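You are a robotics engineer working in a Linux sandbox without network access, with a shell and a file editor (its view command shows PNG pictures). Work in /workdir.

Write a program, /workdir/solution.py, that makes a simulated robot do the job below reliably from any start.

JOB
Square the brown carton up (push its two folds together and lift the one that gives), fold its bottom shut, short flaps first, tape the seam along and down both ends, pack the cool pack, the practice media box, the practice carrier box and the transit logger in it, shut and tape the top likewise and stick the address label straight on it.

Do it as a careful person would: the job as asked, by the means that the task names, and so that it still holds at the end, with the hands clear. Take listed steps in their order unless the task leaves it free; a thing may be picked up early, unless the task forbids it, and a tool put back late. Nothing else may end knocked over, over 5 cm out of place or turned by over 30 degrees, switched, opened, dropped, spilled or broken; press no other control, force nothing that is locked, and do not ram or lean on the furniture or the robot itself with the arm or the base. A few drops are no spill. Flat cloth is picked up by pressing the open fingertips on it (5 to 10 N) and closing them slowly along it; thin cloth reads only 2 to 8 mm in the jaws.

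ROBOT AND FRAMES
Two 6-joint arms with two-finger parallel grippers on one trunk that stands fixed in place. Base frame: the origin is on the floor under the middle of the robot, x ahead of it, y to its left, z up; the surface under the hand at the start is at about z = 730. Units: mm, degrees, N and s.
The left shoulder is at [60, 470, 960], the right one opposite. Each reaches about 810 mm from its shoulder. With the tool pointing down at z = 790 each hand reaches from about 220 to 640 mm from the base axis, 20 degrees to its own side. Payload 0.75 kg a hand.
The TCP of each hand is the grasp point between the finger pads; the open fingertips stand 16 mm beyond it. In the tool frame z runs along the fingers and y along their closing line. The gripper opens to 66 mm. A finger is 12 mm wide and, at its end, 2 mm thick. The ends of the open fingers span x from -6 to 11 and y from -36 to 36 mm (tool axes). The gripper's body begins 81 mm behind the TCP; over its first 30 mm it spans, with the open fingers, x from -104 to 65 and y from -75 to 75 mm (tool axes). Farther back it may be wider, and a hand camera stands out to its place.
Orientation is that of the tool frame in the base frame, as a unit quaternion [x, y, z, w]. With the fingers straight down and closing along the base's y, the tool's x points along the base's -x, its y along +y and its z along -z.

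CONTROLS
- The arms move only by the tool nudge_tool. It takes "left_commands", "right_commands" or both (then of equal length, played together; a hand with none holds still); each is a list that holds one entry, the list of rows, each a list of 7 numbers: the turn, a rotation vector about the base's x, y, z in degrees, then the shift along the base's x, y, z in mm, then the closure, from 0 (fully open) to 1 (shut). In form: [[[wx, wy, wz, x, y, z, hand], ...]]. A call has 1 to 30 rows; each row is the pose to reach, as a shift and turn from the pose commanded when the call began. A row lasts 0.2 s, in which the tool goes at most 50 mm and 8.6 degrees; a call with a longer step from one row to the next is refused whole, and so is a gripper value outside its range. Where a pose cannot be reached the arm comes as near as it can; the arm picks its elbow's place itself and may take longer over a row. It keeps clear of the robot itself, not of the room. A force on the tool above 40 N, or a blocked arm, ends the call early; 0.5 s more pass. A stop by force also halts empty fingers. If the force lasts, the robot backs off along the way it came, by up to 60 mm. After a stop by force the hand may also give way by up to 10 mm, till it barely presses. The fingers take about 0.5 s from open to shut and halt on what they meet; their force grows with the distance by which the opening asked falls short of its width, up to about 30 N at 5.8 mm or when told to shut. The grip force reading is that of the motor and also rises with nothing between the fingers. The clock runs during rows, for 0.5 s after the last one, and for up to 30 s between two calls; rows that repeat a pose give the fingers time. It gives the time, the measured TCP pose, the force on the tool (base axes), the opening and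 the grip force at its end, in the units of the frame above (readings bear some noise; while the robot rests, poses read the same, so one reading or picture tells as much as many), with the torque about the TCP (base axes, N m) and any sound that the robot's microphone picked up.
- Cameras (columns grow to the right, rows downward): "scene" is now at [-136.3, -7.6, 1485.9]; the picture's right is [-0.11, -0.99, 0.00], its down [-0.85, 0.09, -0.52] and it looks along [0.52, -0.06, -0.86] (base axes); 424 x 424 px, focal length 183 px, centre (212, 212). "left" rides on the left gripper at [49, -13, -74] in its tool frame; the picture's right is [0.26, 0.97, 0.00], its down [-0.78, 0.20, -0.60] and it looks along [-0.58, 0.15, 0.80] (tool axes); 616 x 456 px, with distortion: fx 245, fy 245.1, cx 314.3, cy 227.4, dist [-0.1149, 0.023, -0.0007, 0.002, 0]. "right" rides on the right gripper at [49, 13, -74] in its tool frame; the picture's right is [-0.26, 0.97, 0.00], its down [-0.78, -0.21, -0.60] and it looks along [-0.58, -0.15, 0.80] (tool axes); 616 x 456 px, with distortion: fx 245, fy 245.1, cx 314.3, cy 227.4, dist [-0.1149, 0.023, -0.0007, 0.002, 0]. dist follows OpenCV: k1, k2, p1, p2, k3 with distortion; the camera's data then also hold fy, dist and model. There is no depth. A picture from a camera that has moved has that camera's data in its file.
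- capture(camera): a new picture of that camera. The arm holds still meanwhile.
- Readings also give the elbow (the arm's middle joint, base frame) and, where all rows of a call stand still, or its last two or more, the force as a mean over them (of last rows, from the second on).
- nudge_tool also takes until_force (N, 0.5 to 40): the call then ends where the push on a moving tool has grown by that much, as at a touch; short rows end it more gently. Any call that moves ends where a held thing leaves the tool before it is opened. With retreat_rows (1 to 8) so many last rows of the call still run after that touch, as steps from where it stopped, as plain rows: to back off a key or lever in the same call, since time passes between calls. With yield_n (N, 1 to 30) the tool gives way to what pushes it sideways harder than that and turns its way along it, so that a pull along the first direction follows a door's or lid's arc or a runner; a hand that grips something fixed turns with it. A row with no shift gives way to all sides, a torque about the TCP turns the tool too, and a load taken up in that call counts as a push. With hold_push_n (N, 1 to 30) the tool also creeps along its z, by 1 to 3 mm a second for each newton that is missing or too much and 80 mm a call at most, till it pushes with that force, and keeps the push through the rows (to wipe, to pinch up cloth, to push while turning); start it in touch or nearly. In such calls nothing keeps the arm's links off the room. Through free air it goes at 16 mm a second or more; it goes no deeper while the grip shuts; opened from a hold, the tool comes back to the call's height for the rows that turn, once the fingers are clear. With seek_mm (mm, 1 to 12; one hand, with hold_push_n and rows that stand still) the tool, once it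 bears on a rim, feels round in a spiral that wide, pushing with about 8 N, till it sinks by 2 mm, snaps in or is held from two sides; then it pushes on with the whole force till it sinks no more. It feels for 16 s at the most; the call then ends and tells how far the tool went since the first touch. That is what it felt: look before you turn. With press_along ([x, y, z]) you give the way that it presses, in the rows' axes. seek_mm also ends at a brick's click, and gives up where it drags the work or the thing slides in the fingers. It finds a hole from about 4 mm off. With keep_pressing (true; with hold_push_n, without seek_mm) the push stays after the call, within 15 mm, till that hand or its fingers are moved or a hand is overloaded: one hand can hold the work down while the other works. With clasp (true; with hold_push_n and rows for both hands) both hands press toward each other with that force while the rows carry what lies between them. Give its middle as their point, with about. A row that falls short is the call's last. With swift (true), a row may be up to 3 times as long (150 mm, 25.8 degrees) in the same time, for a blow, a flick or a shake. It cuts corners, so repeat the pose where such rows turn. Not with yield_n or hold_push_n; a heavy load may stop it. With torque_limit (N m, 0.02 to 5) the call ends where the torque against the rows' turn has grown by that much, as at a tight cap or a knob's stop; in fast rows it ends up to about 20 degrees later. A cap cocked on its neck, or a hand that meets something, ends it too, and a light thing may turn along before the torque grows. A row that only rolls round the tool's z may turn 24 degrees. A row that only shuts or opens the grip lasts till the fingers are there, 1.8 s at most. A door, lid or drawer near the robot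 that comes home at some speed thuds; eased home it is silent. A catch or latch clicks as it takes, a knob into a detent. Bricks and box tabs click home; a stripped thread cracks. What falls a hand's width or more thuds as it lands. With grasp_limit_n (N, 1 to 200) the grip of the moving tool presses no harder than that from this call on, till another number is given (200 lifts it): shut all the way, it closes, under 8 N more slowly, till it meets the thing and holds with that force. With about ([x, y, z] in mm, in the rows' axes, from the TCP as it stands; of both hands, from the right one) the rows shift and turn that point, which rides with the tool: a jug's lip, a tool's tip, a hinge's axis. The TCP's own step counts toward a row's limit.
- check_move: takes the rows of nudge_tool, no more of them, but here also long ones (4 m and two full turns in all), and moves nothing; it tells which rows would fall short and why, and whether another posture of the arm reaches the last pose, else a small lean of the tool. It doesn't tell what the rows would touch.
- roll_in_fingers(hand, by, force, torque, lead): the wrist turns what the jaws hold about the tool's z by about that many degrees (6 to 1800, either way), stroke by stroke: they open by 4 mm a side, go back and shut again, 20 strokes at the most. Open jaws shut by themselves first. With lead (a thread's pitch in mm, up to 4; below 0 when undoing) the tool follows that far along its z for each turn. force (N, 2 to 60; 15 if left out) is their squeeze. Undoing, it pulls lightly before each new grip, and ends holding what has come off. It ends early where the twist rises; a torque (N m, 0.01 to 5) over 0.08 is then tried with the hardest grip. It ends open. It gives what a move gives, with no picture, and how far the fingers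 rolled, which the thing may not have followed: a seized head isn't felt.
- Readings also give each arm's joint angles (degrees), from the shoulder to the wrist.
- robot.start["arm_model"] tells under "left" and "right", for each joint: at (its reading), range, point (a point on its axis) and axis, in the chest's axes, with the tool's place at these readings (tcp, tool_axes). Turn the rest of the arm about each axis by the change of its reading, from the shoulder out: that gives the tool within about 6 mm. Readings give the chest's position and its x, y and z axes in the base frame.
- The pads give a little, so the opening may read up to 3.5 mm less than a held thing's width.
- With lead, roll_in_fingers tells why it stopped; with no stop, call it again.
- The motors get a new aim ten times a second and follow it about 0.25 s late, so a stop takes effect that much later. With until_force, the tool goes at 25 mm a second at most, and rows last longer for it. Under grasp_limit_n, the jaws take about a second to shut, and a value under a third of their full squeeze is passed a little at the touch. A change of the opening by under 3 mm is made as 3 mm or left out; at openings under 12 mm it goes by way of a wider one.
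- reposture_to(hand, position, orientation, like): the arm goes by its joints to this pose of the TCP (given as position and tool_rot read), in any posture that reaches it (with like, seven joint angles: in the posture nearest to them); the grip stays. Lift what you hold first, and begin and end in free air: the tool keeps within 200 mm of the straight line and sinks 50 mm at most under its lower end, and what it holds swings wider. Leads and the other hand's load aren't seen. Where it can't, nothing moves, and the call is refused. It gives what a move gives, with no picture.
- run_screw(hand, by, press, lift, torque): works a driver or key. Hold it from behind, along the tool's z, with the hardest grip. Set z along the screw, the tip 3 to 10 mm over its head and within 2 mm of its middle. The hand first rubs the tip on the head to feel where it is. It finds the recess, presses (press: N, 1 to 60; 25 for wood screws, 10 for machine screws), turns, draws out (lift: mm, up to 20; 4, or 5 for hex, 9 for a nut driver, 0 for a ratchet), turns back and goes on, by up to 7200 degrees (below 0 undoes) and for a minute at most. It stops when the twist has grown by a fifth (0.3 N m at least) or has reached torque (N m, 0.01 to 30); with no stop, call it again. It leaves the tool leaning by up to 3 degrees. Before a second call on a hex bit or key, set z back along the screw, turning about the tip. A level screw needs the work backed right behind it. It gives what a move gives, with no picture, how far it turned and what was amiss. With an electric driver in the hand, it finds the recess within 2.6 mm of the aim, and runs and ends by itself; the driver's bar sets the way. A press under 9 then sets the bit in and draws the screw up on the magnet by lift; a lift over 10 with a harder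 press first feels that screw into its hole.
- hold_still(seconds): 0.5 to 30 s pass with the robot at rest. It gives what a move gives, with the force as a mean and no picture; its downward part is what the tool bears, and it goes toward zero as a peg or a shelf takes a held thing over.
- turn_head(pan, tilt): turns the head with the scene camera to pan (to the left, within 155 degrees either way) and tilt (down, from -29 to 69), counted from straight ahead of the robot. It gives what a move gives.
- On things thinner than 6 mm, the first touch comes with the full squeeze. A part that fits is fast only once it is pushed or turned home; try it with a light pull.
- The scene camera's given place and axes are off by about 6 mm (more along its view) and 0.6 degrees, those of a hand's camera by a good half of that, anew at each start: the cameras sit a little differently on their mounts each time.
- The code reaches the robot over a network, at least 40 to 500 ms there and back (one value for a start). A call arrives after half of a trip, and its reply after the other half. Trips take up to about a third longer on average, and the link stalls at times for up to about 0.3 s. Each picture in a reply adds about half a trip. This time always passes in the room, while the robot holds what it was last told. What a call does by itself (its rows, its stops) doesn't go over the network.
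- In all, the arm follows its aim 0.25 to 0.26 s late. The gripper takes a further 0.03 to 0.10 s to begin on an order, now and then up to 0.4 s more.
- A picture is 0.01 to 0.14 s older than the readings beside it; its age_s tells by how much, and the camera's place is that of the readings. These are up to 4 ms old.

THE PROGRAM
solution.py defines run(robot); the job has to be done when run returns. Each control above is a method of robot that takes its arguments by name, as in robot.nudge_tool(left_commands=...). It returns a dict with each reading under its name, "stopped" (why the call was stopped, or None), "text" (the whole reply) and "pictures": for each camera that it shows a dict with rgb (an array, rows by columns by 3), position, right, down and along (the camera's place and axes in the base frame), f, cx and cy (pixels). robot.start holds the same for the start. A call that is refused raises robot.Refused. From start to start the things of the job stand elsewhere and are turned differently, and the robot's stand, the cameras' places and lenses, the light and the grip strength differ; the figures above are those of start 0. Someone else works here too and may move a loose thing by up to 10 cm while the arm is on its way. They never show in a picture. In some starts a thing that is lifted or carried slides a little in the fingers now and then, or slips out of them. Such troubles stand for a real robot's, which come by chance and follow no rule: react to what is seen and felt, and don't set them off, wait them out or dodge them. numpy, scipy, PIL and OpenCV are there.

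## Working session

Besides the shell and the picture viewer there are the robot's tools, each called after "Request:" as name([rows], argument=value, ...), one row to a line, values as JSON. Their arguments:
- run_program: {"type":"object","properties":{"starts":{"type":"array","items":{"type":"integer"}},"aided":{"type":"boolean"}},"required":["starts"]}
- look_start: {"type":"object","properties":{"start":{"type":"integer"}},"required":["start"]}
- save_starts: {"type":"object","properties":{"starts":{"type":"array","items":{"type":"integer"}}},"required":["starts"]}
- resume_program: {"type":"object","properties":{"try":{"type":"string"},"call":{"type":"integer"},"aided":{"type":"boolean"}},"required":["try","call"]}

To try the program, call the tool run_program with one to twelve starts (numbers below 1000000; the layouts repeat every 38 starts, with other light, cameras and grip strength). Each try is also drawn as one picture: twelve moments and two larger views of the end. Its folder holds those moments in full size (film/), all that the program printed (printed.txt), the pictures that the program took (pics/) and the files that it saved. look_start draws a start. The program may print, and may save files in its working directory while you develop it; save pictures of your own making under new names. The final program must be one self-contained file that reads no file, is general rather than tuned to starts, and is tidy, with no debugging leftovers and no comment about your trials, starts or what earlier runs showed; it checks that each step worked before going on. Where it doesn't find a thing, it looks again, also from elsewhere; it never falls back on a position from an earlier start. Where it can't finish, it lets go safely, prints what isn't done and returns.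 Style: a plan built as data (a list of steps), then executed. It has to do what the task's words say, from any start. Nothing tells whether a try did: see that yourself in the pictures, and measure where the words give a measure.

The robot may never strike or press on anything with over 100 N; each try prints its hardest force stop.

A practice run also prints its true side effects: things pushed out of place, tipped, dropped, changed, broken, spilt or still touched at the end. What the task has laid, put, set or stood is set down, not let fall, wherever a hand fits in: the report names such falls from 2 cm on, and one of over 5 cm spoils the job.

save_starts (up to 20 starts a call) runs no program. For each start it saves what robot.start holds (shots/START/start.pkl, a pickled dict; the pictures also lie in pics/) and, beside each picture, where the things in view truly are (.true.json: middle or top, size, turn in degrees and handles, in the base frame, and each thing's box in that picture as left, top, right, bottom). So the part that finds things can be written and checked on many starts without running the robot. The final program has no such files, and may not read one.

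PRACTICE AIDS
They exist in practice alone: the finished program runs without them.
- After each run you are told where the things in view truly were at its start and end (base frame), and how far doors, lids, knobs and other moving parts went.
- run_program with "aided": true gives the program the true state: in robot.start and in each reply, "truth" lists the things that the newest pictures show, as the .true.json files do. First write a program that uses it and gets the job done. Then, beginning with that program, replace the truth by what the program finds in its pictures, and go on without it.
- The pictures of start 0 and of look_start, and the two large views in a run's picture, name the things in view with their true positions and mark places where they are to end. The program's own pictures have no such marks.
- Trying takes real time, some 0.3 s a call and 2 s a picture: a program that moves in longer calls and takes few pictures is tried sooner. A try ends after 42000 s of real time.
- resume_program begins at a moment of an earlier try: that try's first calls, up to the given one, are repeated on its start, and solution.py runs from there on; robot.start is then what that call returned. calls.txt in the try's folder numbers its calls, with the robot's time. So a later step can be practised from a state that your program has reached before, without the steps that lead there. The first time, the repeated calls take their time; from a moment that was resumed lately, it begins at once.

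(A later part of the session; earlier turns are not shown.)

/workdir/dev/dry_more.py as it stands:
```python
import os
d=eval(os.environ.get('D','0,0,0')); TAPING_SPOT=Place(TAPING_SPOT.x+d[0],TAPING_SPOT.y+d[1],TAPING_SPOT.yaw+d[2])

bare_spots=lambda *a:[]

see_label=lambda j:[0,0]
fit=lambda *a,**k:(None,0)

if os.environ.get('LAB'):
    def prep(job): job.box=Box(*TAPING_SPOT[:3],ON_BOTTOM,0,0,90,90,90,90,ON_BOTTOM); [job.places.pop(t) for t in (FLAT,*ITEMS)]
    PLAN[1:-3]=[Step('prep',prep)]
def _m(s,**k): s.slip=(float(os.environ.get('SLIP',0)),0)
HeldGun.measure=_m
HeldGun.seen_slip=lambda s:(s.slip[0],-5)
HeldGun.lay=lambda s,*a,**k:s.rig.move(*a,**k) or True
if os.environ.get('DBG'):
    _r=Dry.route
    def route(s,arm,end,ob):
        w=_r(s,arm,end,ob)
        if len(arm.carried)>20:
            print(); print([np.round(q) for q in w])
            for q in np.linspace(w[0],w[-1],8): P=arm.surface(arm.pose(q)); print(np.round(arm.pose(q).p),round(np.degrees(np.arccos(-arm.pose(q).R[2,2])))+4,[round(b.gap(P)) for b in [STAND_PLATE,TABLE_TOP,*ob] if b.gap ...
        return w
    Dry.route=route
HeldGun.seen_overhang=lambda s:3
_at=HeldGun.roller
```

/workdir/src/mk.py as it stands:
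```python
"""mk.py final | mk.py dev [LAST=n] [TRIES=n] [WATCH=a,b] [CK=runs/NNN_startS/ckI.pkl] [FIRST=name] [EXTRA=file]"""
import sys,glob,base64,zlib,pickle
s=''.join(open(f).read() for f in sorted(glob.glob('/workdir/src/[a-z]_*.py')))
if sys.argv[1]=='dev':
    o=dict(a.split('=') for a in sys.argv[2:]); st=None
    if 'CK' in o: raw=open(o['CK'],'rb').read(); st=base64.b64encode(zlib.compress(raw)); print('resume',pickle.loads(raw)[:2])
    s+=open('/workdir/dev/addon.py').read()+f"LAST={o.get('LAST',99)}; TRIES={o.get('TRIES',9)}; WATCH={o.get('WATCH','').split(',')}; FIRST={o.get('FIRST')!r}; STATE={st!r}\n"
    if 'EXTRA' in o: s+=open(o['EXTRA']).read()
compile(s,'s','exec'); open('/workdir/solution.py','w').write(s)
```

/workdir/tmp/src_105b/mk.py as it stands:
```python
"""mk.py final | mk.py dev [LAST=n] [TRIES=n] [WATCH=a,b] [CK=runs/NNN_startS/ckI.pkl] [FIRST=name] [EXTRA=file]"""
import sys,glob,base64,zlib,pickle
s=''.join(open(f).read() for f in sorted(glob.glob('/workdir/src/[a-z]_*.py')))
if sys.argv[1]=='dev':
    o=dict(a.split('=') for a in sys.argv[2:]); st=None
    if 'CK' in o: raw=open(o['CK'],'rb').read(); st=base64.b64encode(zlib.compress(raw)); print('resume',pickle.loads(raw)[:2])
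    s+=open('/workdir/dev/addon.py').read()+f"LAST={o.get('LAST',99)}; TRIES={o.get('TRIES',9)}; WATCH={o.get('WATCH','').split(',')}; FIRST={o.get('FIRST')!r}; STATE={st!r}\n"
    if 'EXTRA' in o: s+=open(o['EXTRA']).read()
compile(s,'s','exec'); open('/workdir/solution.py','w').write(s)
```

```bash
cd /workdir && cat src/h_tape.py; cat dev/dry.py
```

```text
# ---------------------------------------------------------------- taping

TAPING_SPOT = Place(398, -120, 19.5)
GUN_GRIP, GUN_ROLLER, GUN_WEIGHT = vec(45, 0, 17), vec(234, -33, 29), vec(125, 10, 29)
GUN_TOE, GUN_RIDGE = vec(243, -38, 0), unit((-88, 108, 0))  # the line on which it rests when its handle is propped up
GUN_HOLD = rot_y(-4) @ DOWN
GUN_ALOFT = vec(43, -18, 122, -104, 116, -10)
FIRST_YAW = 17  # the most with which the wrist gets the gun to the first end
LAST_BEND = 42  # a straighter elbow at the last end makes the joints' friction read as a great force
WALL = HALF_LENGTH + 12  # where the roller's axis is when it touches an end wall
LANDING = -101  # where it comes down on the top
HEADINGS = (-100, -25, 60, 88, 108, 119), (3, -5, -15, -24, -32, -38)  # places along the seam, and how the gun leans there


def warmth(view, full=0.15):
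    """For each pixel: 1 where it is reddish, like the tape, and -1 where it is bluish, like the gun."""
    r, g, b = channels(view)
    return np.clip((r - b) / (r + g + b + 0.05) / full, -1, 1)


class HeldGun:
    """How the tape gun sits in the right hand, and the strokes that its roller makes on the carton."""

    def __init__(self, job):
        self.job, self.rig, self.arm = job, job.rig, job.rig.right
        self.slip = self.hub_error = np.zeros(2)
        self.overhang = self.aside = self.steering = 0.0
        self.laid = LANDING
        for self.skew in range(7):
            if self.arm.joints(self.at(WALL + 6, -14, -62)[self.arm])[2] > ELBOW_KINK + LAST_BEND:
                break

    def in_tool(self, points, slip):
        return (points - GUN_GRIP + X * self.overhang) @ rotation((0, *slip)).T @ GUN_HOLD

    def means(self, values, view, points, slips):
        placed = np.array([self.in_tool(points, slip) for slip in slips]) @ self.arm.now.R.T + self.arm.now.p
        return sample(values, view, placed).mean(1)

    def seen_overhang(self):
        """How far the gun has slid forward in the fingers, by where its handle seems to end."""
        view, = self.rig.look(self.arm)
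        values, xs = warmth(view), np.arange(30, 150)
        along = [self.means(values, view, np.array([(x, y, 43) for y in (-2, 1, 4)]), [(0, 0)])[0] for x in xs]
        return max((xs[np.cumsum(along).argmin()] - 66) / 2.2, -5)

    def seen_slip(self):
        """How far the gun has turned in the fingers: by the hub in its roll and, where it shows, by its roller's black end."""
        view, = self.rig.look(self.arm)
        slips = np.mgrid[-24:22, -12:12:0.5].reshape(2, -1).T
        roll, hub = (self.means(warmth(view), view, np.vstack([disc(*GUN_HUB, radius)[0] for radius in radii]), slips)
                     for radii in ((39, 43, 47), (25, 29, 33)))
        if (roll - hub).max() < 0.2 or not 15 < self.arm.gap < 28:
            raise Trouble("the tape gun has slipped")
        guess, level = slips[(roll - hub).argmax()] + self.hub_error, colours(view)[2]
        around = cv2.morphologyEx(np.pad(level, ((0, 21), (0, 0))), cv2.MORPH_CLOSE, np.ones((21, 1)))[:-21]
        changes, end = np.mgrid[-4:4.1:0.25, -5:5.1:0.5].reshape(2, -1).T, GUN_ROLLER + skin((-8, -9, 25), (8, 9, 25), 4)
        darkness, colour = (self.means(values, view, end, guess + changes) for values in (1 - level / (around + 0.03), warmth(view, 0.5)))
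        scores = darkness - np.maximum(colour - 0.27, 0) - 0.006 * (changes ** 2).sum(1)
        change = changes[scores.argmax()] * (scores.max() > 0.5)
        self.hub_error = np.clip(self.hub_error + 0.3 * change, -4.5, 4.5)
        return guess + change

    def measure(self, rolling=False):
        """A roller that bears on the card does not skid. The hand follows it till the gun is upright, and then steers it."""
        pitch, twist = self.seen_slip()
        self.slip = np.clip(pitch, min(self.slip[0], -1), max(self.slip[0], 2)) if rolling else pitch, twist
        self.steering = np.clip(self.roller((pitch, twist))[0] - self.aside - 2, -12, 3) if rolling else self.steering / 2

    def at(self, y, z, heading=None, force=(0, 0)):
        """The roller at y along the seam and z above it, the gun's head turned from straight down toward y."""
        c, s = cos_sin(np.interp(y, *HEADINGS) if heading is None else heading)
        lid, righting = self.job.box.lid, rot_y(np.clip(self.slip[0], -1, 6) - self.slip[0])
        yaws = min(FIRST_YAW - lid.yaw, 0), self.steering, self.steering, self.skew
        yaw = np.interp(y, (-115, -90, 85, 112), yaws) if heading is None else self.skew
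        R = rot_z(yaw) @ frame(-X, (0, s, -c)) @ righting @ GUN_HOLD
        return {self.arm: lid.pose((self.aside, y, z), R, self.in_tool(GUN_ROLLER, self.slip), (0, *force), SHUT)}

    def roller(self, slip=None):
        return self.job.box.lid.local(self.arm.now.p + self.arm.now.R @ self.in_tool(GUN_ROLLER, self.slip if slip is None else slip))

    def lay(self, *stations, **pace):
        """Move, and tell whether tape was heard to come off the roll."""
        before = self.rig.heard.count("rip")
        self.rig.move(*stations, **pace)
        return self.rig.heard.count("rip") > before

    def insist(self, stroke, *arguments):
        """Make a stroke, if need be again and a little to either side, till it lays tape."""
        holding_down = {self.rig.left: self.rig.left.goal}
        for attempt, self.aside in enumerate((self.aside, -4, 4)):
            try:
                if stroke(attempt, *arguments):
                    return
            except Overload:  # a stop slackens both arms
                self.rig.move(holding_down, speed=5)
        raise Trouble("no tape comes off the gun")

    def up_the_end(self, attempt):
        self.rig.move(self.at(-WALL - 16, -50), speed=12, turn=3)
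        self.rig.settle(self.arm, within=3, tries=2)
        self.rig.move(self.at(2 + 4 * attempt - WALL, -50, force=(8, 0)), speed=3)
        return self.lay(self.at(2 + 4 * attempt - WALL, -8, force=(8, 0)), speed=4)

    def land(self, y):
        self.rig.move(self.at(self.roller()[1], 27), speed=6, turn=3)
        self.rig.move(self.at(y, 25), speed=8, turn=3)
        self.measure()
        self.rig.move(self.at(y, 22), speed=5, turn=3)
        self.rig.settle(self.arm, tries=2)
        self.rig.move(self.at(y, 12, force=(0.5, -8)), speed=3)

    def roll(self, end):
        """Roll along the top for as long as tape comes. The pressure is reckoned anew from the height felt on the way."""
        start = self.roller()[1]
        for y in np.linspace(start, end, int(abs(end - start) / 22) + 2):
            self.measure(rolling=True)
            _, felt, z = self.roller()
            if self.lay(self.at(y, np.clip(z, 6, 20), force=(1.5, -9)), speed=5, turn=2):
                self.laid = self.roller()[1]
            if self.roller()[1] < (felt + y) / 2 - 8:
                raise Trouble("the roller is caught")
            if self.roller()[1] > self.laid + 33:
                return False
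        return True

    def along_the_top(self, attempt, end):
        if attempt:
            self.land(max(self.laid - 40, LANDING))
        return self.roll(end)

    def down_the_end(self, attempt):
        """Just below the corner the roller is drawn against the wall till the tape takes or the gun gives in the fingers."""
        if attempt:
            self.withdraw()
            self.land(70)
        self.roll(108)
        self.rig.move(self.at(118, 12, force=(1.5, -6)), self.at(WALL + 2, 9, -42, (1, -1)), speed=3, turn=2)
        self.measure()
        self.rig.move(self.at(WALL + 6, -14, -62), speed=4, turn=2)
        self.measure()
        y, z, height, taken = WALL + 2, -14, self.roller()[2], False
        for push in np.arange(2.5, 9.6):
            z += np.clip(-10 - height, -8, 4)
            taken |= self.lay(self.at(y - 2, z, -64, (-push, 0)), speed=1.8, turn=1.2)
            slip = self.seen_slip()
            y, height = np.clip(self.roller()[1], WALL - 16, WALL + 2), self.roller(slip)[2]
            if height > 2:
                return False
            if push > 4 and (taken or slip[1] < self.slip[1] - 5):
                break
        stroke = (self.at(y - 3, z - height - depth, -62, (-push - 0.5 - attempt / 2, -1)) for depth in (28, 56))
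        return self.lay(*stroke, speed=4, turn=1.5) and self.roller(self.seen_slip())[2] < -42

    def withdraw(self):
        """Take the roller off the wall that it may be on, and up."""
        _, y, z = self.roller()
        if z < 10 and abs(y) > 100:
            y = np.sign(y) * (WALL + 10)
        self.rig.move(self.at(y, z), speed=3, turn=2)
        self.rig.move(self.at(y, max(z, 34)), speed=6, turn=2)
        self.rig.settle(self.arm, within=6, tries=2)

    def cut(self):
        """Tip the blade against the tape and draw the gun away."""
        z = self.roller()[2]
        self.rig.move(self.at(WALL - 5, z, -34, (-7, 0)), speed=3, turn=2)
        self.rig.move(self.at(WALL + 16, z + 5), self.at(WALL + 16, 45), self.at(0, 70), self.at(-145, 60), speed=14, turn=3)


def gun_way(job, place, allowance=ZERO):
    """Stations by which the gun leaves the table. It is tipped onto its head, for held level it would swivel in the fingers."""
    arm, blocks = job.rig.right, job.obstacles(but=GUN)

    def tipped(angle, aside):
        c, s = cos_sin(angle)
        foot = place.toward(Place(255, place.y + aside, 0), angle / 72)
        return foot.pose(GUN_GRIP * (1, 1, c) + Z * 204 * s, rot_y(angle) @ GUN_HOLD, allowance, grip=SHUT)

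    def room(pose):
        return min(30, *(block.gap(arm.surface(pose)) for block in blocks))

    asides = sorted(range(-30, 76, 5), key=abs)
    way = [max((tipped(angle, aside) for aside in asides), key=room) for angle in range(8, 73, 8)]
    return [{arm: pose} for pose in (*way, way[-1].shifted((-105, 0, 86)))]


def grip_gun(job, place, pose):
    arm, gun = job.rig.right, HeldGun(job)
    job.rig.move({arm: arm.goal.gripping(SHUT)}, hold=3)
    del job.places[GUN]
    job.held[arm], job.gun = (GUN, place, pose), gun
    arm.carried = gun.in_tool(np.vstack([skin(*block, pitch=45) for block in GUN.bulk]), gun.slip)
    arm.load = (4.5, gun.in_tool(GUN_WEIGHT, gun.slip))
    gun.measure()


def take_gun(job):
    rig, arm = job.rig, job.rig.right

    def hand(place, lift=0.0):
        return {arm: place.pose(GUN_GRIP + Z * lift, GUN_HOLD, grip=closure(38))}

    place = job.approach(GUN, *(lambda place, lift=lift: hand(place, lift) for lift in (98, 45, 5)), within=1.5)
    if arm.miss() > 6:
        raise Trouble("the fingers do not get down round the tape gun's handle")
    pose = arm.goal.shifted(Z * -5)
    rig.move({arm: pose._replace(force=Z * -3.5)}, speed=3, hold=1)  # the fingertips feel the table
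    rig.ease(arm)
    grip_gun(job, place, pose)
    rig.move(*gun_way(job, place), speed=11, turn=3)
    rig.travel({arm: arm.pose(GUN_ALOFT, SHUT)}, [], speed=14, turn=4)
    return job.gun


def put_gun_back(job):
    """On the way down the gun's head is kept off the table, on which it would jam."""
    rig, arm, gun, home = job.rig, job.rig.right, job.gun, job.gun_home
    job.travel({arm: arm.pose(GUN_ALOFT, SHUT)}, speed=16, turn=4)
    with contextlib.suppress(Trouble):
        gun.measure()
    head = gun.in_tool(GUN_ROLLER + X * 16, (np.clip(gun.slip[0], 0, 10), 0))
    low, *tipping = gun_way(job, home, head - (GUN_ROLLER - GUN_GRIP) @ GUN_HOLD)[::-1]
    rig.travel(low, [], speed=16, turn=4)
    rig.settle(arm, within=5, tries=2)
    rig.move(*tipping, speed=11, turn=3)
    set_down(job, arm, home, home.pose(GUN_GRIP - X * gun.overhang, GUN_HOLD, grip=closure(38)))


def fallen(x, y, yaw, tilt):
    """The pose of a gun with its toe at x and y, whose handle may have come down on something."""
    return Place(x, y, yaw).pose(ZERO, rotation(GUN_RIDGE * tilt), GUN_TOE)


def fallen_model(*values):
    gun = fallen(*values)
    return [part._replace(faces=part.faces @ gun.R.T + gun.p) for part in GUN.parts]


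def find_fallen_gun(job):
    views = []
    for lookout in (1, 2, 0):
        job.park(job.rig.right, lookout=lookout)
        views += job.rig.look("scene", job.rig.right)
    fits = []
    for tilt in (0, 22, 34, 46):
        parts = [part._replace(faces=part.faces - Z * TABLE) for part in fallen_model(0, 0, 0, tilt)]
        guesses = search(Thing(GUN.name, parts, [], GUN.y_range, GUN.yaws), views)
        fits += [fit(fallen_model, (*guess, tilt), (6, 6, 3, 4), views, size=170) for guess in guesses]
    values, agreement = max(fits, key=lambda entry: entry[1])
    if agreement < GUN.likeness:
        raise Trouble("the fallen tape gun is not to be seen")
    return values


def fetch_fallen_gun(job):
    """Draw a gun that has slipped out of the fingers back to its place."""
    rig, arm, home = job.rig, job.rig.right, job.gun_home

    def hand(back):
        gun = fallen(*values)
        return {arm: Pose(gun.p + gun.R @ (GUN_GRIP + Z * back), gun.R @ GUN_HOLD, closure(50))}

    values = find_fallen_gun(job)
    job.travel(hand(98))
    for back in (45, 4):
        values, _ = fit(fallen_model, values, (4, 4, 2, 2), rig.look("scene", arm), pull=10)
        rig.move(hand(back), speed=10)
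    pose = home.pose(GUN_GRIP + Z * 4, GUN_HOLD, grip=closure(38))
    grip_gun(job, home, pose)
    job.gun_fell = False
    rig.move(*gun_way(job, home)[int(abs(values[3]) / 9)::-1], speed=6, turn=2)
    set_down(job, arm, home, pose)
    job.park(arm)


def bare_spots(box, views):
    """The spots along the seam and down both ends where the card shows no stronger colour than beside them."""
    spots = [(views, y, 0) for y in range(-102, 103, 12)]
    spots += [([view], side * HALF_LENGTH, -depth) for view, side in zip(views[1:], (1, -1)) for depth in (12, 22, 32, 40)]

    def taped(view, y, z):
        on, beside = (np.median(sample(colours(view)[1], view, box.lid.world([[(side * x, y, z) for x in xs] for side in (1, -1)])))
                      for xs in ((8, 12, 16), (33, 38, 43)))
        return on > 1.2 * beside

    return [(y, z) for witnesses, y, z in spots if not any(taped(view, y, z) for view in witnesses)]


def tape_seam(job):
    """The left hand holds the flaps shut while the right one runs the gun up one end, along the seam and down the other."""
    rig, (left, right) = job.rig, job.rig.arms

    def astride(box, z, press=0.0):
        middle = FLAP / 2 * (cos_sin(box.near)[1] - cos_sin(box.far)[1]) * min(z / 50, 1)
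        return {left: box.lid.tip((middle, 70, z), rot_z(-8) @ sideways(left, 28), -Z * press)}

    def on_far_flap(z, press=0.0):
        return {left: job.box.lid.tip((60, 92, z), rot_z(-42) @ sideways(left, 68), -Z * press, SHUT)}

    def run_the_gun():
        gun.overhang = gun.seen_overhang()
        if gun.overhang > 16:
            raise Trouble("the tape gun has slid in the fingers")
        gun.measure()
        gun.insist(gun.up_the_end)
        rig.move(gun.at(-WALL - 3, 10, force=(3, 1)), gun.at(-WALL, 26), speed=5)
        gun.land(LANDING)
        gun.insist(gun.along_the_top, -62)
        gun.overhang += np.clip(gun.roller()[2] - 12, -10, 10)
        gun.insist(gun.along_the_top, -25)
        job.taped = True
        rig.move(astride(job.box, 45), speed=6)
        rig.move(on_far_flap(35), speed=15)
        rig.settle(left, tries=2)
        rig.move(on_far_flap(0, 12), speed=5)
        gun.insist(gun.along_the_top, 92)
        gun.insist(gun.down_the_end)
        gun.cut()

    slide_box(job, TAPING_SPOT, 20)
    job.park(right)
    box = job.approach(None, lambda box: astride(box, 95))
    rig.move(astride(box, 62), speed=20)
    rig.settle(left, tries=2)
    rig.move(astride(box, 0, 10), speed=6)
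    job.box = box._replace(**dict.fromkeys(FLAPS, 90))
    job.see_box()
    gun = take_gun(job)
    job.travel(gun.at(-150, 70), speed=14, turn=3.5)
    try:
        run_the_gun()
    except Trouble:
        gun.withdraw()
        raise
    rig.move(on_far_flap(50), speed=8)
    if not succeeds("putting the tape gun back", put_gun_back, job):
        recover(job)
    views = inspect(job)
    if bare_spots(job.box, views):
        raise Trouble("the tape has gaps")
    job.box = job.box._replace(**dict.fromkeys(FLAPS, 90))
import inspect as INS
import glob,sys,json,collections
for f in sorted(glob.glob('/workdir/src/[a-z]_*.py')): exec(compile(open(f).read().replace('[1] < 12.5','[1] < -13'),f,'exec'))
np.set_printoptions(precision=1,suppress=True,linewidth=200)
def layout(s):
    T={}
    for f in sorted(glob.glob(f'/workdir/shots/{s}/pics/*.true.json')):
        for t in json.load(open(f))['things']: T.setdefault(t['name'],t)
    P=lambda n,d=0:Place(*T[n]['centre'][:2],T[n]['yaw']+d); g=T.get('blue tape gun',dict(handles=[[395,-366]],yaw=5)); t=T['brown carton inside']
    out={i:P(i.name) for i in ITEMS}; out[GUN]=Place(*g['handles'][0][:2],g['yaw']); out[LABEL]=P('address label',90)
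    out[FLAT]=Place(*Place(*t['top'][:2],t['yaw']+90).world((45,0,0))[:2],t['yaw']+90); return out
class Dry(Rig):
    def __init__(s):
        s.left,s.right=s.arms=Arm('left'),Arm('right'); s.heard='rip '*30+'snap'
        for a in s.arms:
            a.q=a.joints(camera_at(a,*np.array(LOOKOUTS[a.name][0]),Y*a.side)); a.now=a.pose(a.q,0); a.start_afresh(0); a.aim=a.q; a.gap=66
    def play(s,track,**k):
        st=[f for f in INS.stack(0)[1:] if '/src/' in f.filename and f.filename[13]>'e' and f.function not in('travel','approach','park','<lambda>')][0]; line=f'{st.function}:{st.lineno}'
        CLOCK[0]+=len(track)*.2+.9
        for row in track:
            pts={a:a.surface(a.pose(a.q,a.now.grip)) for a in s.arms}
            for a,(aim,(q,pose)) in row.items():
                def note(k,v,lim):
                    if v<lim: e=W[line,a.name[0],k]; e[START]=min(e.get(START,999),round(v))
                note('margin',min(a.margin(q),a.margin(aim)),3); note('step',-abs(q-a.q).max(),-16); note('q5',q[4],10); len(a.carried)>20 and st.function in('take_gun','put_gun_back','tape_seam') and a.surface(a.now)[:,2].min()>760 and note('level',100*a.now.R[2,2],-42); note('elbow',q[2],52)
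                a.q=q; a.now=a.pose(q,pose.grip); P=pts[a]=a.surface(a.now); n=len(hand_points(0)); body=P[60:n]
                note('plate',STAND_PLATE.gap(P[:n]),24); note('table',TABLE_TOP.gap(body),10); note('leaflet',LEAFLET_ZONE.gap(P),0)
                for t,p in JOB.places.items():
                    if t is not FLAT and not (pose.grip==1 and st.function in('pick','take_gun') and not len(a.carried)): note(t.name.split()[-2],min(b.gap(P) for b in t.blocks(p)),3)
                if JOB.box and st.function not in('stand_up','turn_over','slide_box','open_up','square_up','fold_short_flaps','fold_far_flap') or JOB.box and 'travel' in [f.function for f in INS.stack(0)[1:3]]:
                    F=JOB.box.faces(); g=np.linspace(0,1,14)[:,None,None]; E=np.concatenate([(F[:,0]*(1-g)+F[:,1]*g)*(1-h)+(F[:,3]*(1-g)+F[:,2]*g)*h for h in np.linspace(0,1,7)]).reshape(-1,3)
                    from scipy.spatial import cKDTree
                    note('box',cKDTree(JOB.box.middle.world(E)).query(P if 'travel' in [f.function for f in INS.stack(0)[1:3]] else body)[0].min(),7)
            note('hands',np.linalg.norm(pts[s.left][::3,None]-pts[s.right][:n:3],axis=2).min(),28)
cmd=Arm.command
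Arm.command=lambda s,q,pose:(cmd(s,q,pose)[0],(q,pose))
Job.find=lambda s,t,*a,**k:s.places[t]
def see(s,**k):
    if INS.stack(0)[1].function=='spread_flaps': s.box=s.box._replace(near=-15,far=-15)
    return s.box
Job.see_box=see
Dry.look=lambda s,*a:[]
Box.fitted=lambda s,*a,**k:(JOB.box,1)
HeldGun.measure=check_hold=lambda *a:None
Rig=lambda robot:Dry()
W=collections.defaultdict(dict)
try: exec(open('/workdir/dev/dry_more.py').read())
except FileNotFoundError: pass
for START in eval(sys.argv[1]):
    JOB=job=Job(None); job.places=layout(START); CLOCK=[0]; choose_spots(job)
    try:
        for step in eval('PLAN['+(sys.argv[2] if len(sys.argv)>2 else '1:')+']'): step.action(job,*step.arguments)
    except Trouble as t: print(START,step.name,t)
    print(START,round(CLOCK[0]),end='; ')
print()
for k,v in W.items(): print(*k,' '.join('%d:%d'%e for e in sorted(v.items(),key=lambda e:e[1])[:4]),'n%d'%len(v))
```

```bash
cd /workdir && sed -i "s/.replace('\[1\] < 12.5','\[1\] < -13')/.replace('[1] < 12.5','[1] < -13').replace('missed = lack[2] > 12','missed = False')/" dev/dry.py && python3 dev/dry.py "[3,18]" 2>&1 | tail -40; python3 src/mk.py dev LAST=2 && sed -n 60,90p src/g_carton.py; cat dev/addon.py | head -120
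```

```text
turn_over:232 r tape 3:2 18:2 n2
spread_flaps:279 l box 3:6 18:6 n2
spread_flaps:279 r box 3:6 18:6 n2
pack:252 l elbow 3:48 n1
pack:254 l elbow 3:49 n1
set_down:183 l box 3:3 18:3 n2
set_down:186 l cool 3:-8 18:-8 n2
set_down:187 l cool 3:-1 18:-1 n2
pack:257 l elbow 3:48 n1
set_down:180 l box 3:7 18:7 n2
set_down:186 l media 3:-12 18:-12 n2
set_down:186 l box 3:5 18:5 n2
set_down:187 l media 3:-9 18:-9 n2
set_down:187 l box 3:7 18:7 n2
set_down:186 l carrier 3:-10 18:-10 n2
set_down:187 l carrier 3:-1 18:-1 n2
set_down:187 l elbow 3:51 n1
set_down:186 l transit 3:-7 18:-7 n2
set_down:187 l transit 3:0 18:0 n2
fold_near_flap:379 r box 3:6 18:6 n2
slide_box:210 l margin 3:2 18:2 n2
slide_box:211 l margin 3:2 18:2 n2
slide_box:211 r tape 3:2 18:2 n2
slide_box:212 l margin 3:1 18:1 n2
slide_box:212 r tape 3:2 18:2 n2
down_the_end:155 r plate 3:24 18:24 n2
take_label:62 r address 3:3 18:3 n2
buckle:59 r tape 18:2 n1
buckle:63 r tape 18:2 n1
square_up:154 r elbow 18:40 n1
square_up:155 r elbow 18:42 n1
stand_up:190 r tape 18:3 n1
take_gun:206 r box 18:2 n1
take_gun:210 r box 18:2 n1
set_down:180 r box 18:5 n1
take_gun:211 r box 18:4 n1
grip_gun:192 r box 18:4 n1
take_gun:213 r box 18:4 n1
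set_down:183 r box 18:4 n1
set_down:186 r box 18:6 n1
    pin, heel = tips()
    if max(pin[2], heel[2]) > 7:
        raise Trouble("a finger came down on the carton")
    rig.move(hands(flat, pin, heel + Z * 4, (0, 0, -8)))
    heel[1] = pin[1] - 388

    def squeeze(push, lift=0, press=0):
        return hands(flat, pin, heel + (0, lift ** 2 / 500, lift), (0, -0.7 * push, -10), (0, push, -press))

    rig.move(squeeze(3, 4), squeeze(4, press=5), squeeze(8, press=4), speed=3.5)
    heel = tips()[1]
    push = min(16 + 1.5 * job.attempt, 21)
    rig.move(squeeze(8, 18), speed=3)
    span = np.subtract(*tips())[1]
    rig.move(squeeze(push, 18), speed=4, hold=3)
    rig.move(squeeze(push, 45), squeeze(14, 68), speed=3.5)
    if span - np.subtract(*tips())[1] < 12.5:
        rig.move(squeeze(3, 4), hands(flat, pin + (0, 5, 15), heel + (0, -12, 15)), speed=8)
        raise Trouble("neither fold gave")
    return flat, pin, heel


def open_up(job):
    """Raise the fold that has given till the carton stays open."""
    rig, (left, right) = job.rig, job.rig.arms

    def fold(angle, push=0.0, off=ZERO):
        c, s = cos_sin(angle)
        return {right: flat.tip(heel + (0, 150 * (1 - c), 150 * s - angle / 10) + off, sideways(right, 0), Y * push)}

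    if not job.box:


# ======== DEV ADD-ON
import pickle,time,sys,base64,zlib
np.set_printoptions(precision=1,suppress=True,linewidth=220,legacy='1.21')
def I(v): return '['+' '.join('%d'%round(x) for x in np.ravel(v))+']'
def log(*a):
    with open('log.txt','a') as f: print(*a,file=f)
def caller():
    f=sys._getframe(2)
    while f.f_code.co_name in('travel','approach','park','<lambda>','wrapped','move','settle','find','see_box','lay','<dictcomp>','<listcomp>'): f=f.f_back
    return f.f_code.co_name,f.f_lineno
def true_box(T):
    th=[180-t['now'] if 'back' in n else t['now'] for n,t in T.items() if n.endswith('wall')]; th=th[0] if th else 90
    c,s=cos_sin(th); M={'front':vec(0,75*c,-75*s-1.75),'back':vec(0,-75*c,75*s+1.75),'left':vec(0,110+1.75*s,1.75*c),'right':vec(0,-110-1.75*s,-1.75*c)}; A=[];B=[]
    for n,t in T.items():
        w=n.split()
        if n=='brown carton': A.append(M['front']); B.append(t['centre'])
        elif w[-1]=='wall': A.append(M[w[2]]); B.append(t['centre'])
        elif w[-1]=='flap': A.append(M[w[2]]+X*(1 if w[3]=='top' else -1)*(50.75 if w[2] in('front','back') else 47)); B.append(t['pivot'])
    if len(A)<3: return '?'
    A=np.array(A);B=SPY.mine(np.array(B,float)); R=Rotation.align_vectors(B-B.mean(0),A-A.mean(0))[0].as_matrix(); O=B.mean(0)-R@A.mean(0)-Z*TABLE
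    fl=' '.join(''.join(w[0] for w in n.split()[2:4])+'%d'%t['now'] for n,t in sorted(T.items(),key=lambda a:a[0].split()[::-1]) if 'flap' in n and abs(t['now'])>2.5)
    yaw=bearing(-R[0,1],R[1,1]); u=rot_z(-yaw)@R[:,0]
    return f"T{I((*O[:2],yaw,O[2]))} p{bearing(-u[2],u[0]):.0f} r{R[2,1]*57.3:.0f} s{th-90:.0f} {fl}"
def true_place(thing,T,raw=False):
    n={GUN:'blue tape gun',FLAT:'brown carton'}.get(thing,thing.name); t=T.get(n)
    if not t: return None
    p=vec(*(t['handles'][0] if thing is GUN else t['centre'])); yaw=t['yaw']+90*(thing in(LABEL,FLAT))
    return p if raw else vec(*SPY.mine(p)[:2],yaw+SPY.yaw,p[2]-TABLE,t['tilt'])
class Spy:
    def __init__(s,robot): s.r=robot; s.start=robot.start; s.Refused=robot.Refused; s.n=0; s.T={}; s.all={}; s.yaw=0; s.shift=ZERO; s.clock=0
    def mine(s,p): return p@rot_z(s.yaw).T+s.shift
    def __getattr__(s,name):
        def call(**k):
            s.n+=1; o=getattr(s.r,name)(**k)
            if name=='capture': s.T.update({t['name']:t for t in o.get('truth',[])}); s.all.update(s.T)
            else: s.T={}; s.clock=o.get('clock',0)
            if o.get('stopped'): log('  STOP',s.n,o['stopped'][:400])
            for l in o['text'].splitlines():
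                if 'short' in l: log('  SHORT',s.n,l[:10],l[50:170])
            return o
        return call
def note(rig,kind):
    fn,line=caller(); job=JOB; F=job.box.rim if job.box and not job.box.pitch and fn not in('pick','take_gun') else job.places.get(FLAT,ROOM) if fn in('buckle','slide_flat') else ROOM
    heard=rig.heard[HEARD[0]:] if len(rig.heard)>=HEARD[0] else rig.heard; HEARD[0]=len(rig.heard); n=SPY.n; extra=''
    if fn in WATCH and kind=='m':
        SPY.capture(camera='scene'); extra=true_box(SPY.T)
        for a,h in job.held.items():
            t=true_place(h[0],SPY.T); extra+=' held'+I(t) if t is not None else ''
            if h[0] is GUN and t is not None:
                t=SPY.T['blue tape gun']; o,c=(SPY.mine(vec(*p)) for p in (t['handles'][0],t['centre'])); G=a.now.R@GUN_HOLD.T; w=np.degrees(np.cross(unit((93,17.5,0)),unit((c-o)@G)))
                extra='R'+I(job.box.lid.local(c+G@rotation(w)@vec(141,-50.5,0)))+'w'+I(w[1:])+' '+extra
    if GUNS and job.held.get(rig.right,[0])[0] is GUN and job.box: extra='roller'+I(GUNS[-1].roller())+' '+extra
    log(n,'%.0f'%SPY.clock,kind,f'{fn}:{line}',*[a.name[0]+I(F.local(a.now.tip))+'e'+I((a.now.tip-a.goal.tip)@F.R)+('g%.0f'%a.gap if a.gap<64 else '')+('F'+I(a.wrench[:3]) if norm(a.wrench[:3])>22 else '')+('b'+I(a.bias*10) if abs(a.bias[1:3]).max()>.6 else '') for a in rig.arms],heard.strip(),extra)
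def wrap(cls,name,after):
    f=getattr(cls,name)
    def wrapped(s,*a,**k):
        r=f(s,*a,**k); after(s,r,*a); return r
    setattr(cls,name,wrapped)
HEARD=[0]; GUNS=[]; JOB=SPY=None
wrap(Rig,'move',lambda s,r,*a:note(s,'m')); wrap(Rig,'travel',lambda s,r,*a:note(s,'t')); wrap(Rig,'settle',lambda s,r,*a:note(s,'s'))
wrap(Job,'find',lambda s,r,t,*a:log('  find',t.name,I(r[:3]),*['T'+I(p) for p in [true_place(t,SPY.T)] if p is not None]))
wrap(Box,'fitted',lambda s,r,*a:log('  box',I(r[0][:4]),'s%.0f'%r[0].shear,I(r[0][6:10]),'%.2f'%r[1],true_box(SPY.T)))
wrap(HeldGun,'__init__',lambda s,r,*a:GUNS.append(s))
def gun_truth(s,r,*a):
    t=SPY.T.get('blue tape gun'); out=''
    if t:
        o,c=(GUN_HOLD@s.arm.now.R.T@(SPY.mine(vec(*p))-s.arm.now.p) for p in (t['handles'][0],t['centre'])); w=np.degrees(np.cross(unit((93,17.5,0)),unit(c-o))); out='T'+I((*(o+rotation(w)@vec(46,0,0)),*w[1:]))
    log('  gun',vec(*r),I(GUN_HOLD@s.in_tool(GUN_ROLLER,r)-GUN_ROLLER+GUN_GRIP),out)
wrap(HeldGun,'seen_slip',gun_truth)
_lab=see_label
def see_label(job):
    g=label_spot(job.box)
    try: r=_lab(job); log('  label',r); return r
    finally: t=true_place(LABEL,SPY.T); t is None or log('   true',I(g.local(vec(*t[:2],t[3]+TABLE))),'%.1f'%(t[2]-g.yaw),t[4])
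_bare=bare_spots
def bare_spots(*a): r=_bare(*a); log('  bare',r); return r
def keep(rig,views,*a):
    with open('views.pkl','ab') as f:
        for k,v in enumerate(views): pickle.dump((SPY.n-len(views)+1+k,v.camera.name,v.camera.white,v.p,v.R,v.K,v.dist,v.camera.arm and tuple(v.camera.arm.now),dict(SPY.T),SPY.yaw,SPY.shift,JOB.box and tuple(JOB.box),caller()),f)
wrap(Rig,'look',keep)
THINGS={t.name:t for t in (*ITEMS,GUN,LABEL,FLAT)}
def flat(o):
    if isinstance(o,Thing): return ('thing',o.name)
    if isinstance(o,Arm): return ('arm',o.name)
    if isinstance(o,dict): return ('dict',[(flat(k),flat(v)) for k,v in o.items()])
    if isinstance(o,(tuple,list,set)): return (type(o).__name__,[flat(x) for x in o])
    return ('raw',o)
def grow(o):
    k,v=o
    if k=='raw': return v
    if k=='thing': return THINGS[v]
    if k=='arm': return getattr(JOB.rig,v)
    if k=='dict': return {grow(a):grow(b) for a,b in v}
    v=[grow(x) for x in v]; return {'tuple':tuple,'list':list,'set':set}[k](v) if k in('tuple','list','set') else globals()[k](*v)
def holders(): return [JOB,*JOB.rig.arms,*JOB.rig.cameras.values()]
def run(robot):
    global JOB,SPY
    SPY=Spy(robot); JOB=job=Job(SPY); t0=time.time(); first=0
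    if STATE:
        name,SPY.n,SPY.yaw,SPY.shift,state=pickle.loads(zlib.decompress(base64.b64decode(STATE))); first=[s.name for s in PLAN].index(FIRST or name)
        for h,d in zip(holders(),state): vars(h).update(grow(d))
    for i,step in list(enumerate(PLAN+[Step('end',None)]))[first:]:
        if i>first:
            job.rig.read(SPY.hold_still(seconds=.5))
            pickle.dump((step.name,SPY.n,SPY.yaw,SPY.shift,[flat({k:v for k,v in vars(h).items() if k not in('rig','gun')}) for h in holders()]),open(f'ck{i}.pkl','wb'))
        log('==',i,step.name,'call',SPY.n,'clock %.0f'%SPY.clock,time.strftime('%T'))
        if i>LAST or not step.action: break
        def action(*a):
            try: return step.action(*a)
            except Trouble as t: log('!!',t); raise
            except Exception: import traceback; log('!!',traceback.format_exc()); raise
        if not perform(job,step._replace(action=action,tries=min(step.tries,TRIES))): print('GAVE UP at',i); break
        if i==0 and SPY.all:
            P=[(true_place(t,SPY.all,1),p) for t,p in job.places.items()]; A=np.array([a[:2] for a,p in P if a is not None]); B=np.array([p[:2] for a,p in P if a is not None]); a,b=A-A.mean(0),B-B.mean(0)
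            SPY.yaw=bearing((a[:,0]*b[:,1]-a[:,1]*b[:,0]).sum(),(a*b).sum()); SPY.shift=vec(*B.mean(0),0)-rot_z(SPY.yaw)@vec(*A.mean(0),0)
            log('frame',SPY.yaw,SPY.shift,*[t.name[-11:]+I(p[:3])+I(p[:2]-true_place(t,SPY.all)[:2]) for t,p in job.places.items() if true_place(t,SPY.all) is not None])
```

Request:
run_program(starts=[78,93,94,95,114,115,117,118,119,121,123,125], aided=true)

```text
start 78: the program ran to its end; ended at 231 s after 167 calls; force stops 0; side effects: none; picture: runs/108_start78/film.png
truly, at the start (base frame, mm): brown carton middle [466.0, -104.0, 732.0], turned -77.0 degrees; cool pack middle [318.0, 231.0, 742.0], turned -24.0 degrees; brown carton inside top [422.0, -114.0, 808.0], turned -77.0 degrees; practice media box middle [299.0, 386.0, 749.0], turned -38.0 degrees; practice carrier box middle [470.0, 138.0, 743.0], turned -60.0 degrees; transit logger middle [577.0, 158.0, 739.0], turned -137.0 degrees; address label middle [409.0, -614.0, 806.0], turned -103.0 degrees; brown carton back bottom flap middle [413.0, -270.0, 741.0], turned to 0.0 degrees (shut 90.0, open 0.0); brown carton front bottom flap middle [379.0, -124.0, 732.0], turned to 0.0 degrees (shut 90.0, open 0.0); brown carton left bottom flap middle [375.0, -89.0, 738.0], turned to 0.0 degrees (shut 90.0, open 0.0); brown carton back wall middle [500.0, -250.0, 741.0], turned to 178.0 degrees (shut 90.0, open 0.0); brown carton left wall middle [458.0, -70.0, 738.0], turned to 2.0 degrees (shut 90.0, open 0.0); blue tape gun middle [446.0, -441.0, 759.0], turned -7.0 degrees; brown carton back top flap middle [586.0, -230.0, 741.0], turned to 0.0 degrees (shut 90.0, open 0.0); brown carton front top flap middle [552.0, -84.0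, 732.0], turned to 0.0 degrees (shut 90.0, open 0.0); brown carton left top flap middle [541.0, -51.0, 738.0], turned to 0.0 degrees (shut 90.0, open 0.0)
truly, at the end (base frame, mm): brown carton middle [402.0, 24.0, 732.0], turned -90.0 degrees; cool pack middle [558.0, 311.0, 742.0], turned 45.0 degrees; practice media box middle [299.0, 386.0, 749.0], turned -38.0 degrees; practice carrier box middle [436.0, 345.0, 743.0], turned 45.0 degrees; transit logger middle [453.0, 241.0, 739.0], turned 89.0 degrees; address label middle [409.0, -614.0, 806.0], turned -103.0 degrees; brown carton right wall middle [402.0, -100.0, 807.0], turned to 80.6 degrees (shut 90.0, open 0.0); brown carton right bottom flap middle [317.0, -100.0, 807.0], turned to 0.2 degrees (shut 90.0, open 0.0); brown carton right top flap middle [486.0, -100.0, 807.0], turned to 0.0 degrees (shut 90.0, open 0.0); brown carton back wall middle [402.0, 0.0, 883.0], turned to 99.4 degrees (shut 90.0, open 0.0); brown carton back bottom flap middle [313.0, 0.0, 883.0], turned to 0.4 degrees (shut 90.0, open 0.0); brown carton left wall middle [402.0, 124.0, 808.0], turned to 80.6 degrees (shut 90.0, open 0.0); brown carton back top flap middle [490.0, 0.0, 883.0], turned to 0.0 degrees (shut 90.0, open 0.0); brown carton left bottom flap middle [317.0, 124.0, 808.0], turned to -0.0 degrees (shut 90.0, open 0.0); brown carton left top flap middle [487.0, 124.0, 808.0], turned to 0.0 degrees (shut 90.0, open 0.0); brown carton front bottom flap middle [313.0, 24.0, 732.0], turned to 0.6 degrees (shut 90.0, open 0.0)
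truly, parts that move: brown carton back bottom flap turns from 90 (shut) to 0 (open) degrees: 0 at the start, 0 to 0.5 on the way, 0.4 at the end; brown carton front bottom flap turns from 90 (shut) to 0 (open) degrees: 0 at the start, 0 to 0.6 on the way, 0.6 at the end; brown carton left bottom flap turns from 90 (shut) to 0 (open) degrees: 0 at the start, -0.1 to 0.4 on the way, -0 at the end; brown carton back wall turns from 90 (shut) to 0 (open) degrees: 178 at the start, 45 to 178 on the way, 99.4 at the end; brown carton left wall turns from 90 (shut) to 0 (open) degrees: 2 at the start, 2 to 135 on the way, 80.6 at the end; brown carton back top flap turns from 90 (shut) to 0 (open) degrees: 0 at the start, 0 to 0 on the way, 0 at the end; brown carton front top flap turns from 90 (shut) to 0 (open) degrees: 0 at the start, 0 to 0.1 on the way, 0.1 at the end; brown carton left top flap turns from 90 (shut) to 0 (open) degrees: 0 at the start, 0 to 0 on the way, 0 at the end
open the flat carton: neither fold gave

start 93: the program ran to its end; ended at 220 s after 142 calls; force stops 0; side effects: none; picture: runs/108_start93/film.png
truly, at the start (base frame, mm): brown carton middle [389.0, -73.0, 732.0], turned -81.0 degrees; cool pack middle [428.0, 172.0, 742.0], turned 39.0 degrees; brown carton inside top [345.0, -80.0, 808.0], turned -81.0 degrees; practice media box middle [403.0, 315.0, 749.0], turned 99.0 degrees; practice carrier box middle [548.0, 163.0, 743.0], turned 98.0 degrees; transit logger middle [291.0, 179.0, 739.0], turned -119.0 degrees; address label middle [357.0, -603.0, 806.0], turned -87.0 degrees; brown carton back wall middle [412.0, -221.0, 741.0], turned to 178.0 degrees (shut 90.0, open 0.0); brown carton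 back bottom flap middle [324.0, -235.0, 741.0], turned to 0.0 degrees (shut 90.0, open 0.0); brown carton back top flap middle [500.0, -207.0, 741.0], turned to 0.0 degrees (shut 90.0, open 0.0); blue tape gun middle [491.0, -424.0, 759.0], turned 5.0 degrees; brown carton front bottom flap middle [301.0, -87.0, 732.0], turned to 0.0 degrees (shut 90.0, open 0.0); brown carton front top flap middle [477.0, -59.0, 732.0], turned to 0.0 degrees (shut 90.0, open 0.0); brown carton left wall middle [383.0, -38.0, 738.0], turned to 2.0 degrees (shut 90.0, open 0.0); brown carton left bottom flap middle [299.0, -52.0, 738.0], turned to 0.0 degrees (shut 90.0, open 0.0); brown carton left top flap middle [467.0, -25.0, 738.0], turned to 0.0 degrees (shut 90.0, open 0.0)
truly, at the end (base frame, mm): brown carton middle [400.0, 19.0, 732.0], turned -92.0 degrees; cool pack middle [326.0, 290.0, 742.0], turned -90.0 degrees; practice media box middle [403.0, 315.0, 749.0], turned 99.0 degrees; practice carrier box middle [543.0, 303.0, 743.0], turned 90.0 degrees; transit logger middle [469.0, 246.0, 739.0], turned 46.0 degrees; address label middle [357.0, -603.0, 806.0], turned -87.0 degrees; brown carton right wall middle [396.0, -104.0, 808.0], turned to 81.5 degrees (shut 90.0, open 0.0); brown carton right bottom flap middle [311.0, -101.0, 807.0], turned to 0.0 degrees (shut 90.0, open 0.0); brown carton right top flap middle [481.0, -106.0, 807.0], turned to -0.0 degrees (shut 90.0, open 0.0); brown carton back wall middle [399.0, -3.0, 884.0], turned to 98.5 degrees (shut 90.0, open 0.0); brown carton left wall middle [403.0, 120.0, 808.0], turned to 81.5 degrees (shut 90.0, open 0.0); brown carton back bottom flap middle [310.0, 0.0, 884.0], turned to 0.0 degrees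 (shut 90.0, open 0.0); brown carton back top flap middle [488.0, -6.0, 884.0], turned to 0.0 degrees (shut 90.0, open 0.0); brown carton left top flap middle [488.0, 117.0, 808.0], turned to 0.0 degrees (shut 90.0, open 0.0); brown carton left bottom flap middle [318.0, 123.0, 808.0], turned to 0.0 degrees (shut 90.0, open 0.0); brown carton front bottom flap middle [311.0, 22.0, 732.0], turned to 0.6 degrees (shut 90.0, open 0.0)
truly, parts that move: brown carton back wall turns from 90 (shut) to 0 (open) degrees: 178 at the start, 45 to 178 on the way, 98.5 at the end; brown carton back bottom flap turns from 90 (shut) to 0 (open) degrees: 0 at the start, 0 to 0 on the way, 0 at the end; brown carton back top flap turns from 90 (shut) to 0 (open) degrees: 0 at the start, 0 to 0 on the way, 0 at the end; brown carton front bottom flap turns from 90 (shut) to 0 (open) degrees: 0 at the start, 0 to 0.6 on the way, 0.6 at the end; brown carton front top flap turns from 90 (shut) to 0 (open) degrees: 0 at the start, 0 to 0.4 on the way, 0.4 at the end; brown carton left wall turns from 90 (shut) to 0 (open) degrees: 2 at the start, 2 to 135 on the way, 81.5 at the end; brown carton left bottom flap turns from 90 (shut) to 0 (open) degrees: 0 at the start, 0 to 0 on the way, 0 at the end; brown carton left top flap turns from 90 (shut) to 0 (open) degrees: 0 at the start, 0 to 0 on the way, 0 at the end

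start 94: the program ran to its end; ended at 123 s after 83 calls; force stops 0; side effects: none; picture: runs/108_start94/film.png
truly, at the start (base frame, mm): brown carton middle [442.0, 77.0, 732.0], turned -99.0 degrees; cool pack middle [413.0, 399.0, 742.0], turned -87.0 degrees; brown carton inside top [398.0, 84.0, 808.0], turned -99.0 degrees; practice media box middle [492.0, 517.0, 749.0], turned -47.0 degrees; practice carrier box middle [490.0, 285.0, 743.0], turned 168.0 degrees; transit logger middle [301.0, 316.0, 739.0], turned -87.0 degrees; address label middle [411.0, -482.0, 806.0], turned -98.0 degrees; brown carton back bottom flap middle [332.0, -57.0, 741.0], turned to 0.0 degrees (shut 90.0, open 0.0); brown carton left bottom flap middle [364.0, 125.0, 738.0], turned to 0.0 degrees (shut 90.0, open 0.0); brown carton back wall middle [419.0, -71.0, 741.0], turned to 178.0 degrees (shut 90.0, open 0.0); brown carton front bottom flap middle [355.0, 91.0, 732.0], turned to 0.0 degrees (shut 90.0, open 0.0); brown carton left wall middle [448.0, 112.0, 738.0], turned to 2.0 degrees (shut 90.0, open 0.0); brown carton left top flap middle [532.0, 99.0, 738.0], turned to 0.0 degrees (shut 90.0, open 0.0); brown carton back top flap middle [507.0, -84.0, 741.0], turned to 0.0 degrees (shut 90.0, open 0.0); brown carton front top flap middle [530.0, 64.0, 732.0], turned to 0.0 degrees (shut 90.0, open 0.0)
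truly, at the end (base frame, mm): brown carton middle [398.0, 112.0, 732.0], turned -88.0 degrees; cool pack middle [413.0, 399.0, 742.0], turned -87.0 degrees; practice media box middle [492.0, 517.0, 749.0], turned -47.0 degrees; practice carrier box middle [490.0, 285.0, 743.0], turned 168.0 degrees; transit logger middle [301.0, 316.0, 739.0], turned -87.0 degrees; address label middle [411.0, -482.0, 806.0], turned -98.0 degrees; brown carton right wall middle [402.0, -10.0, 808.0], turned to 81.8 degrees (shut 90.0, open 0.0); brown carton right bottom flap middle [317.0, -13.0, 808.0], turned to 0.2 degrees (shut 90.0, open 0.0); brown carton right top flap middle [487.0, -7.0, 807.0], turned to -0.0 degrees (shut 90.0, open 0.0); brown carton back wall middle [399.0, 91.0, 884.0], turned to 98.2 degrees (shut 90.0, open 0.0); brown carton left wall middle [394.0, 213.0, 808.0], turned to 81.8 degrees (shut 90.0, open 0.0); brown carton back bottom flap middle [310.0, 88.0, 884.0], turned to 0.0 degrees (shut 90.0, open 0.0); brown carton back top flap middle [487.0, 94.0, 884.0], turned to 0.0 degrees (shut 90.0, open 0.0); brown carton left top flap middle [479.0, 216.0, 808.0], turned to 0.0 degrees (shut 90.0, open 0.0); brown carton left bottom flap middle [310.0, 211.0, 808.0], turned to 0.1 degrees (shut 90.0, open 0.0); blue tape gun middle [453.0, -319.0, 759.0], turned -6.0 degrees
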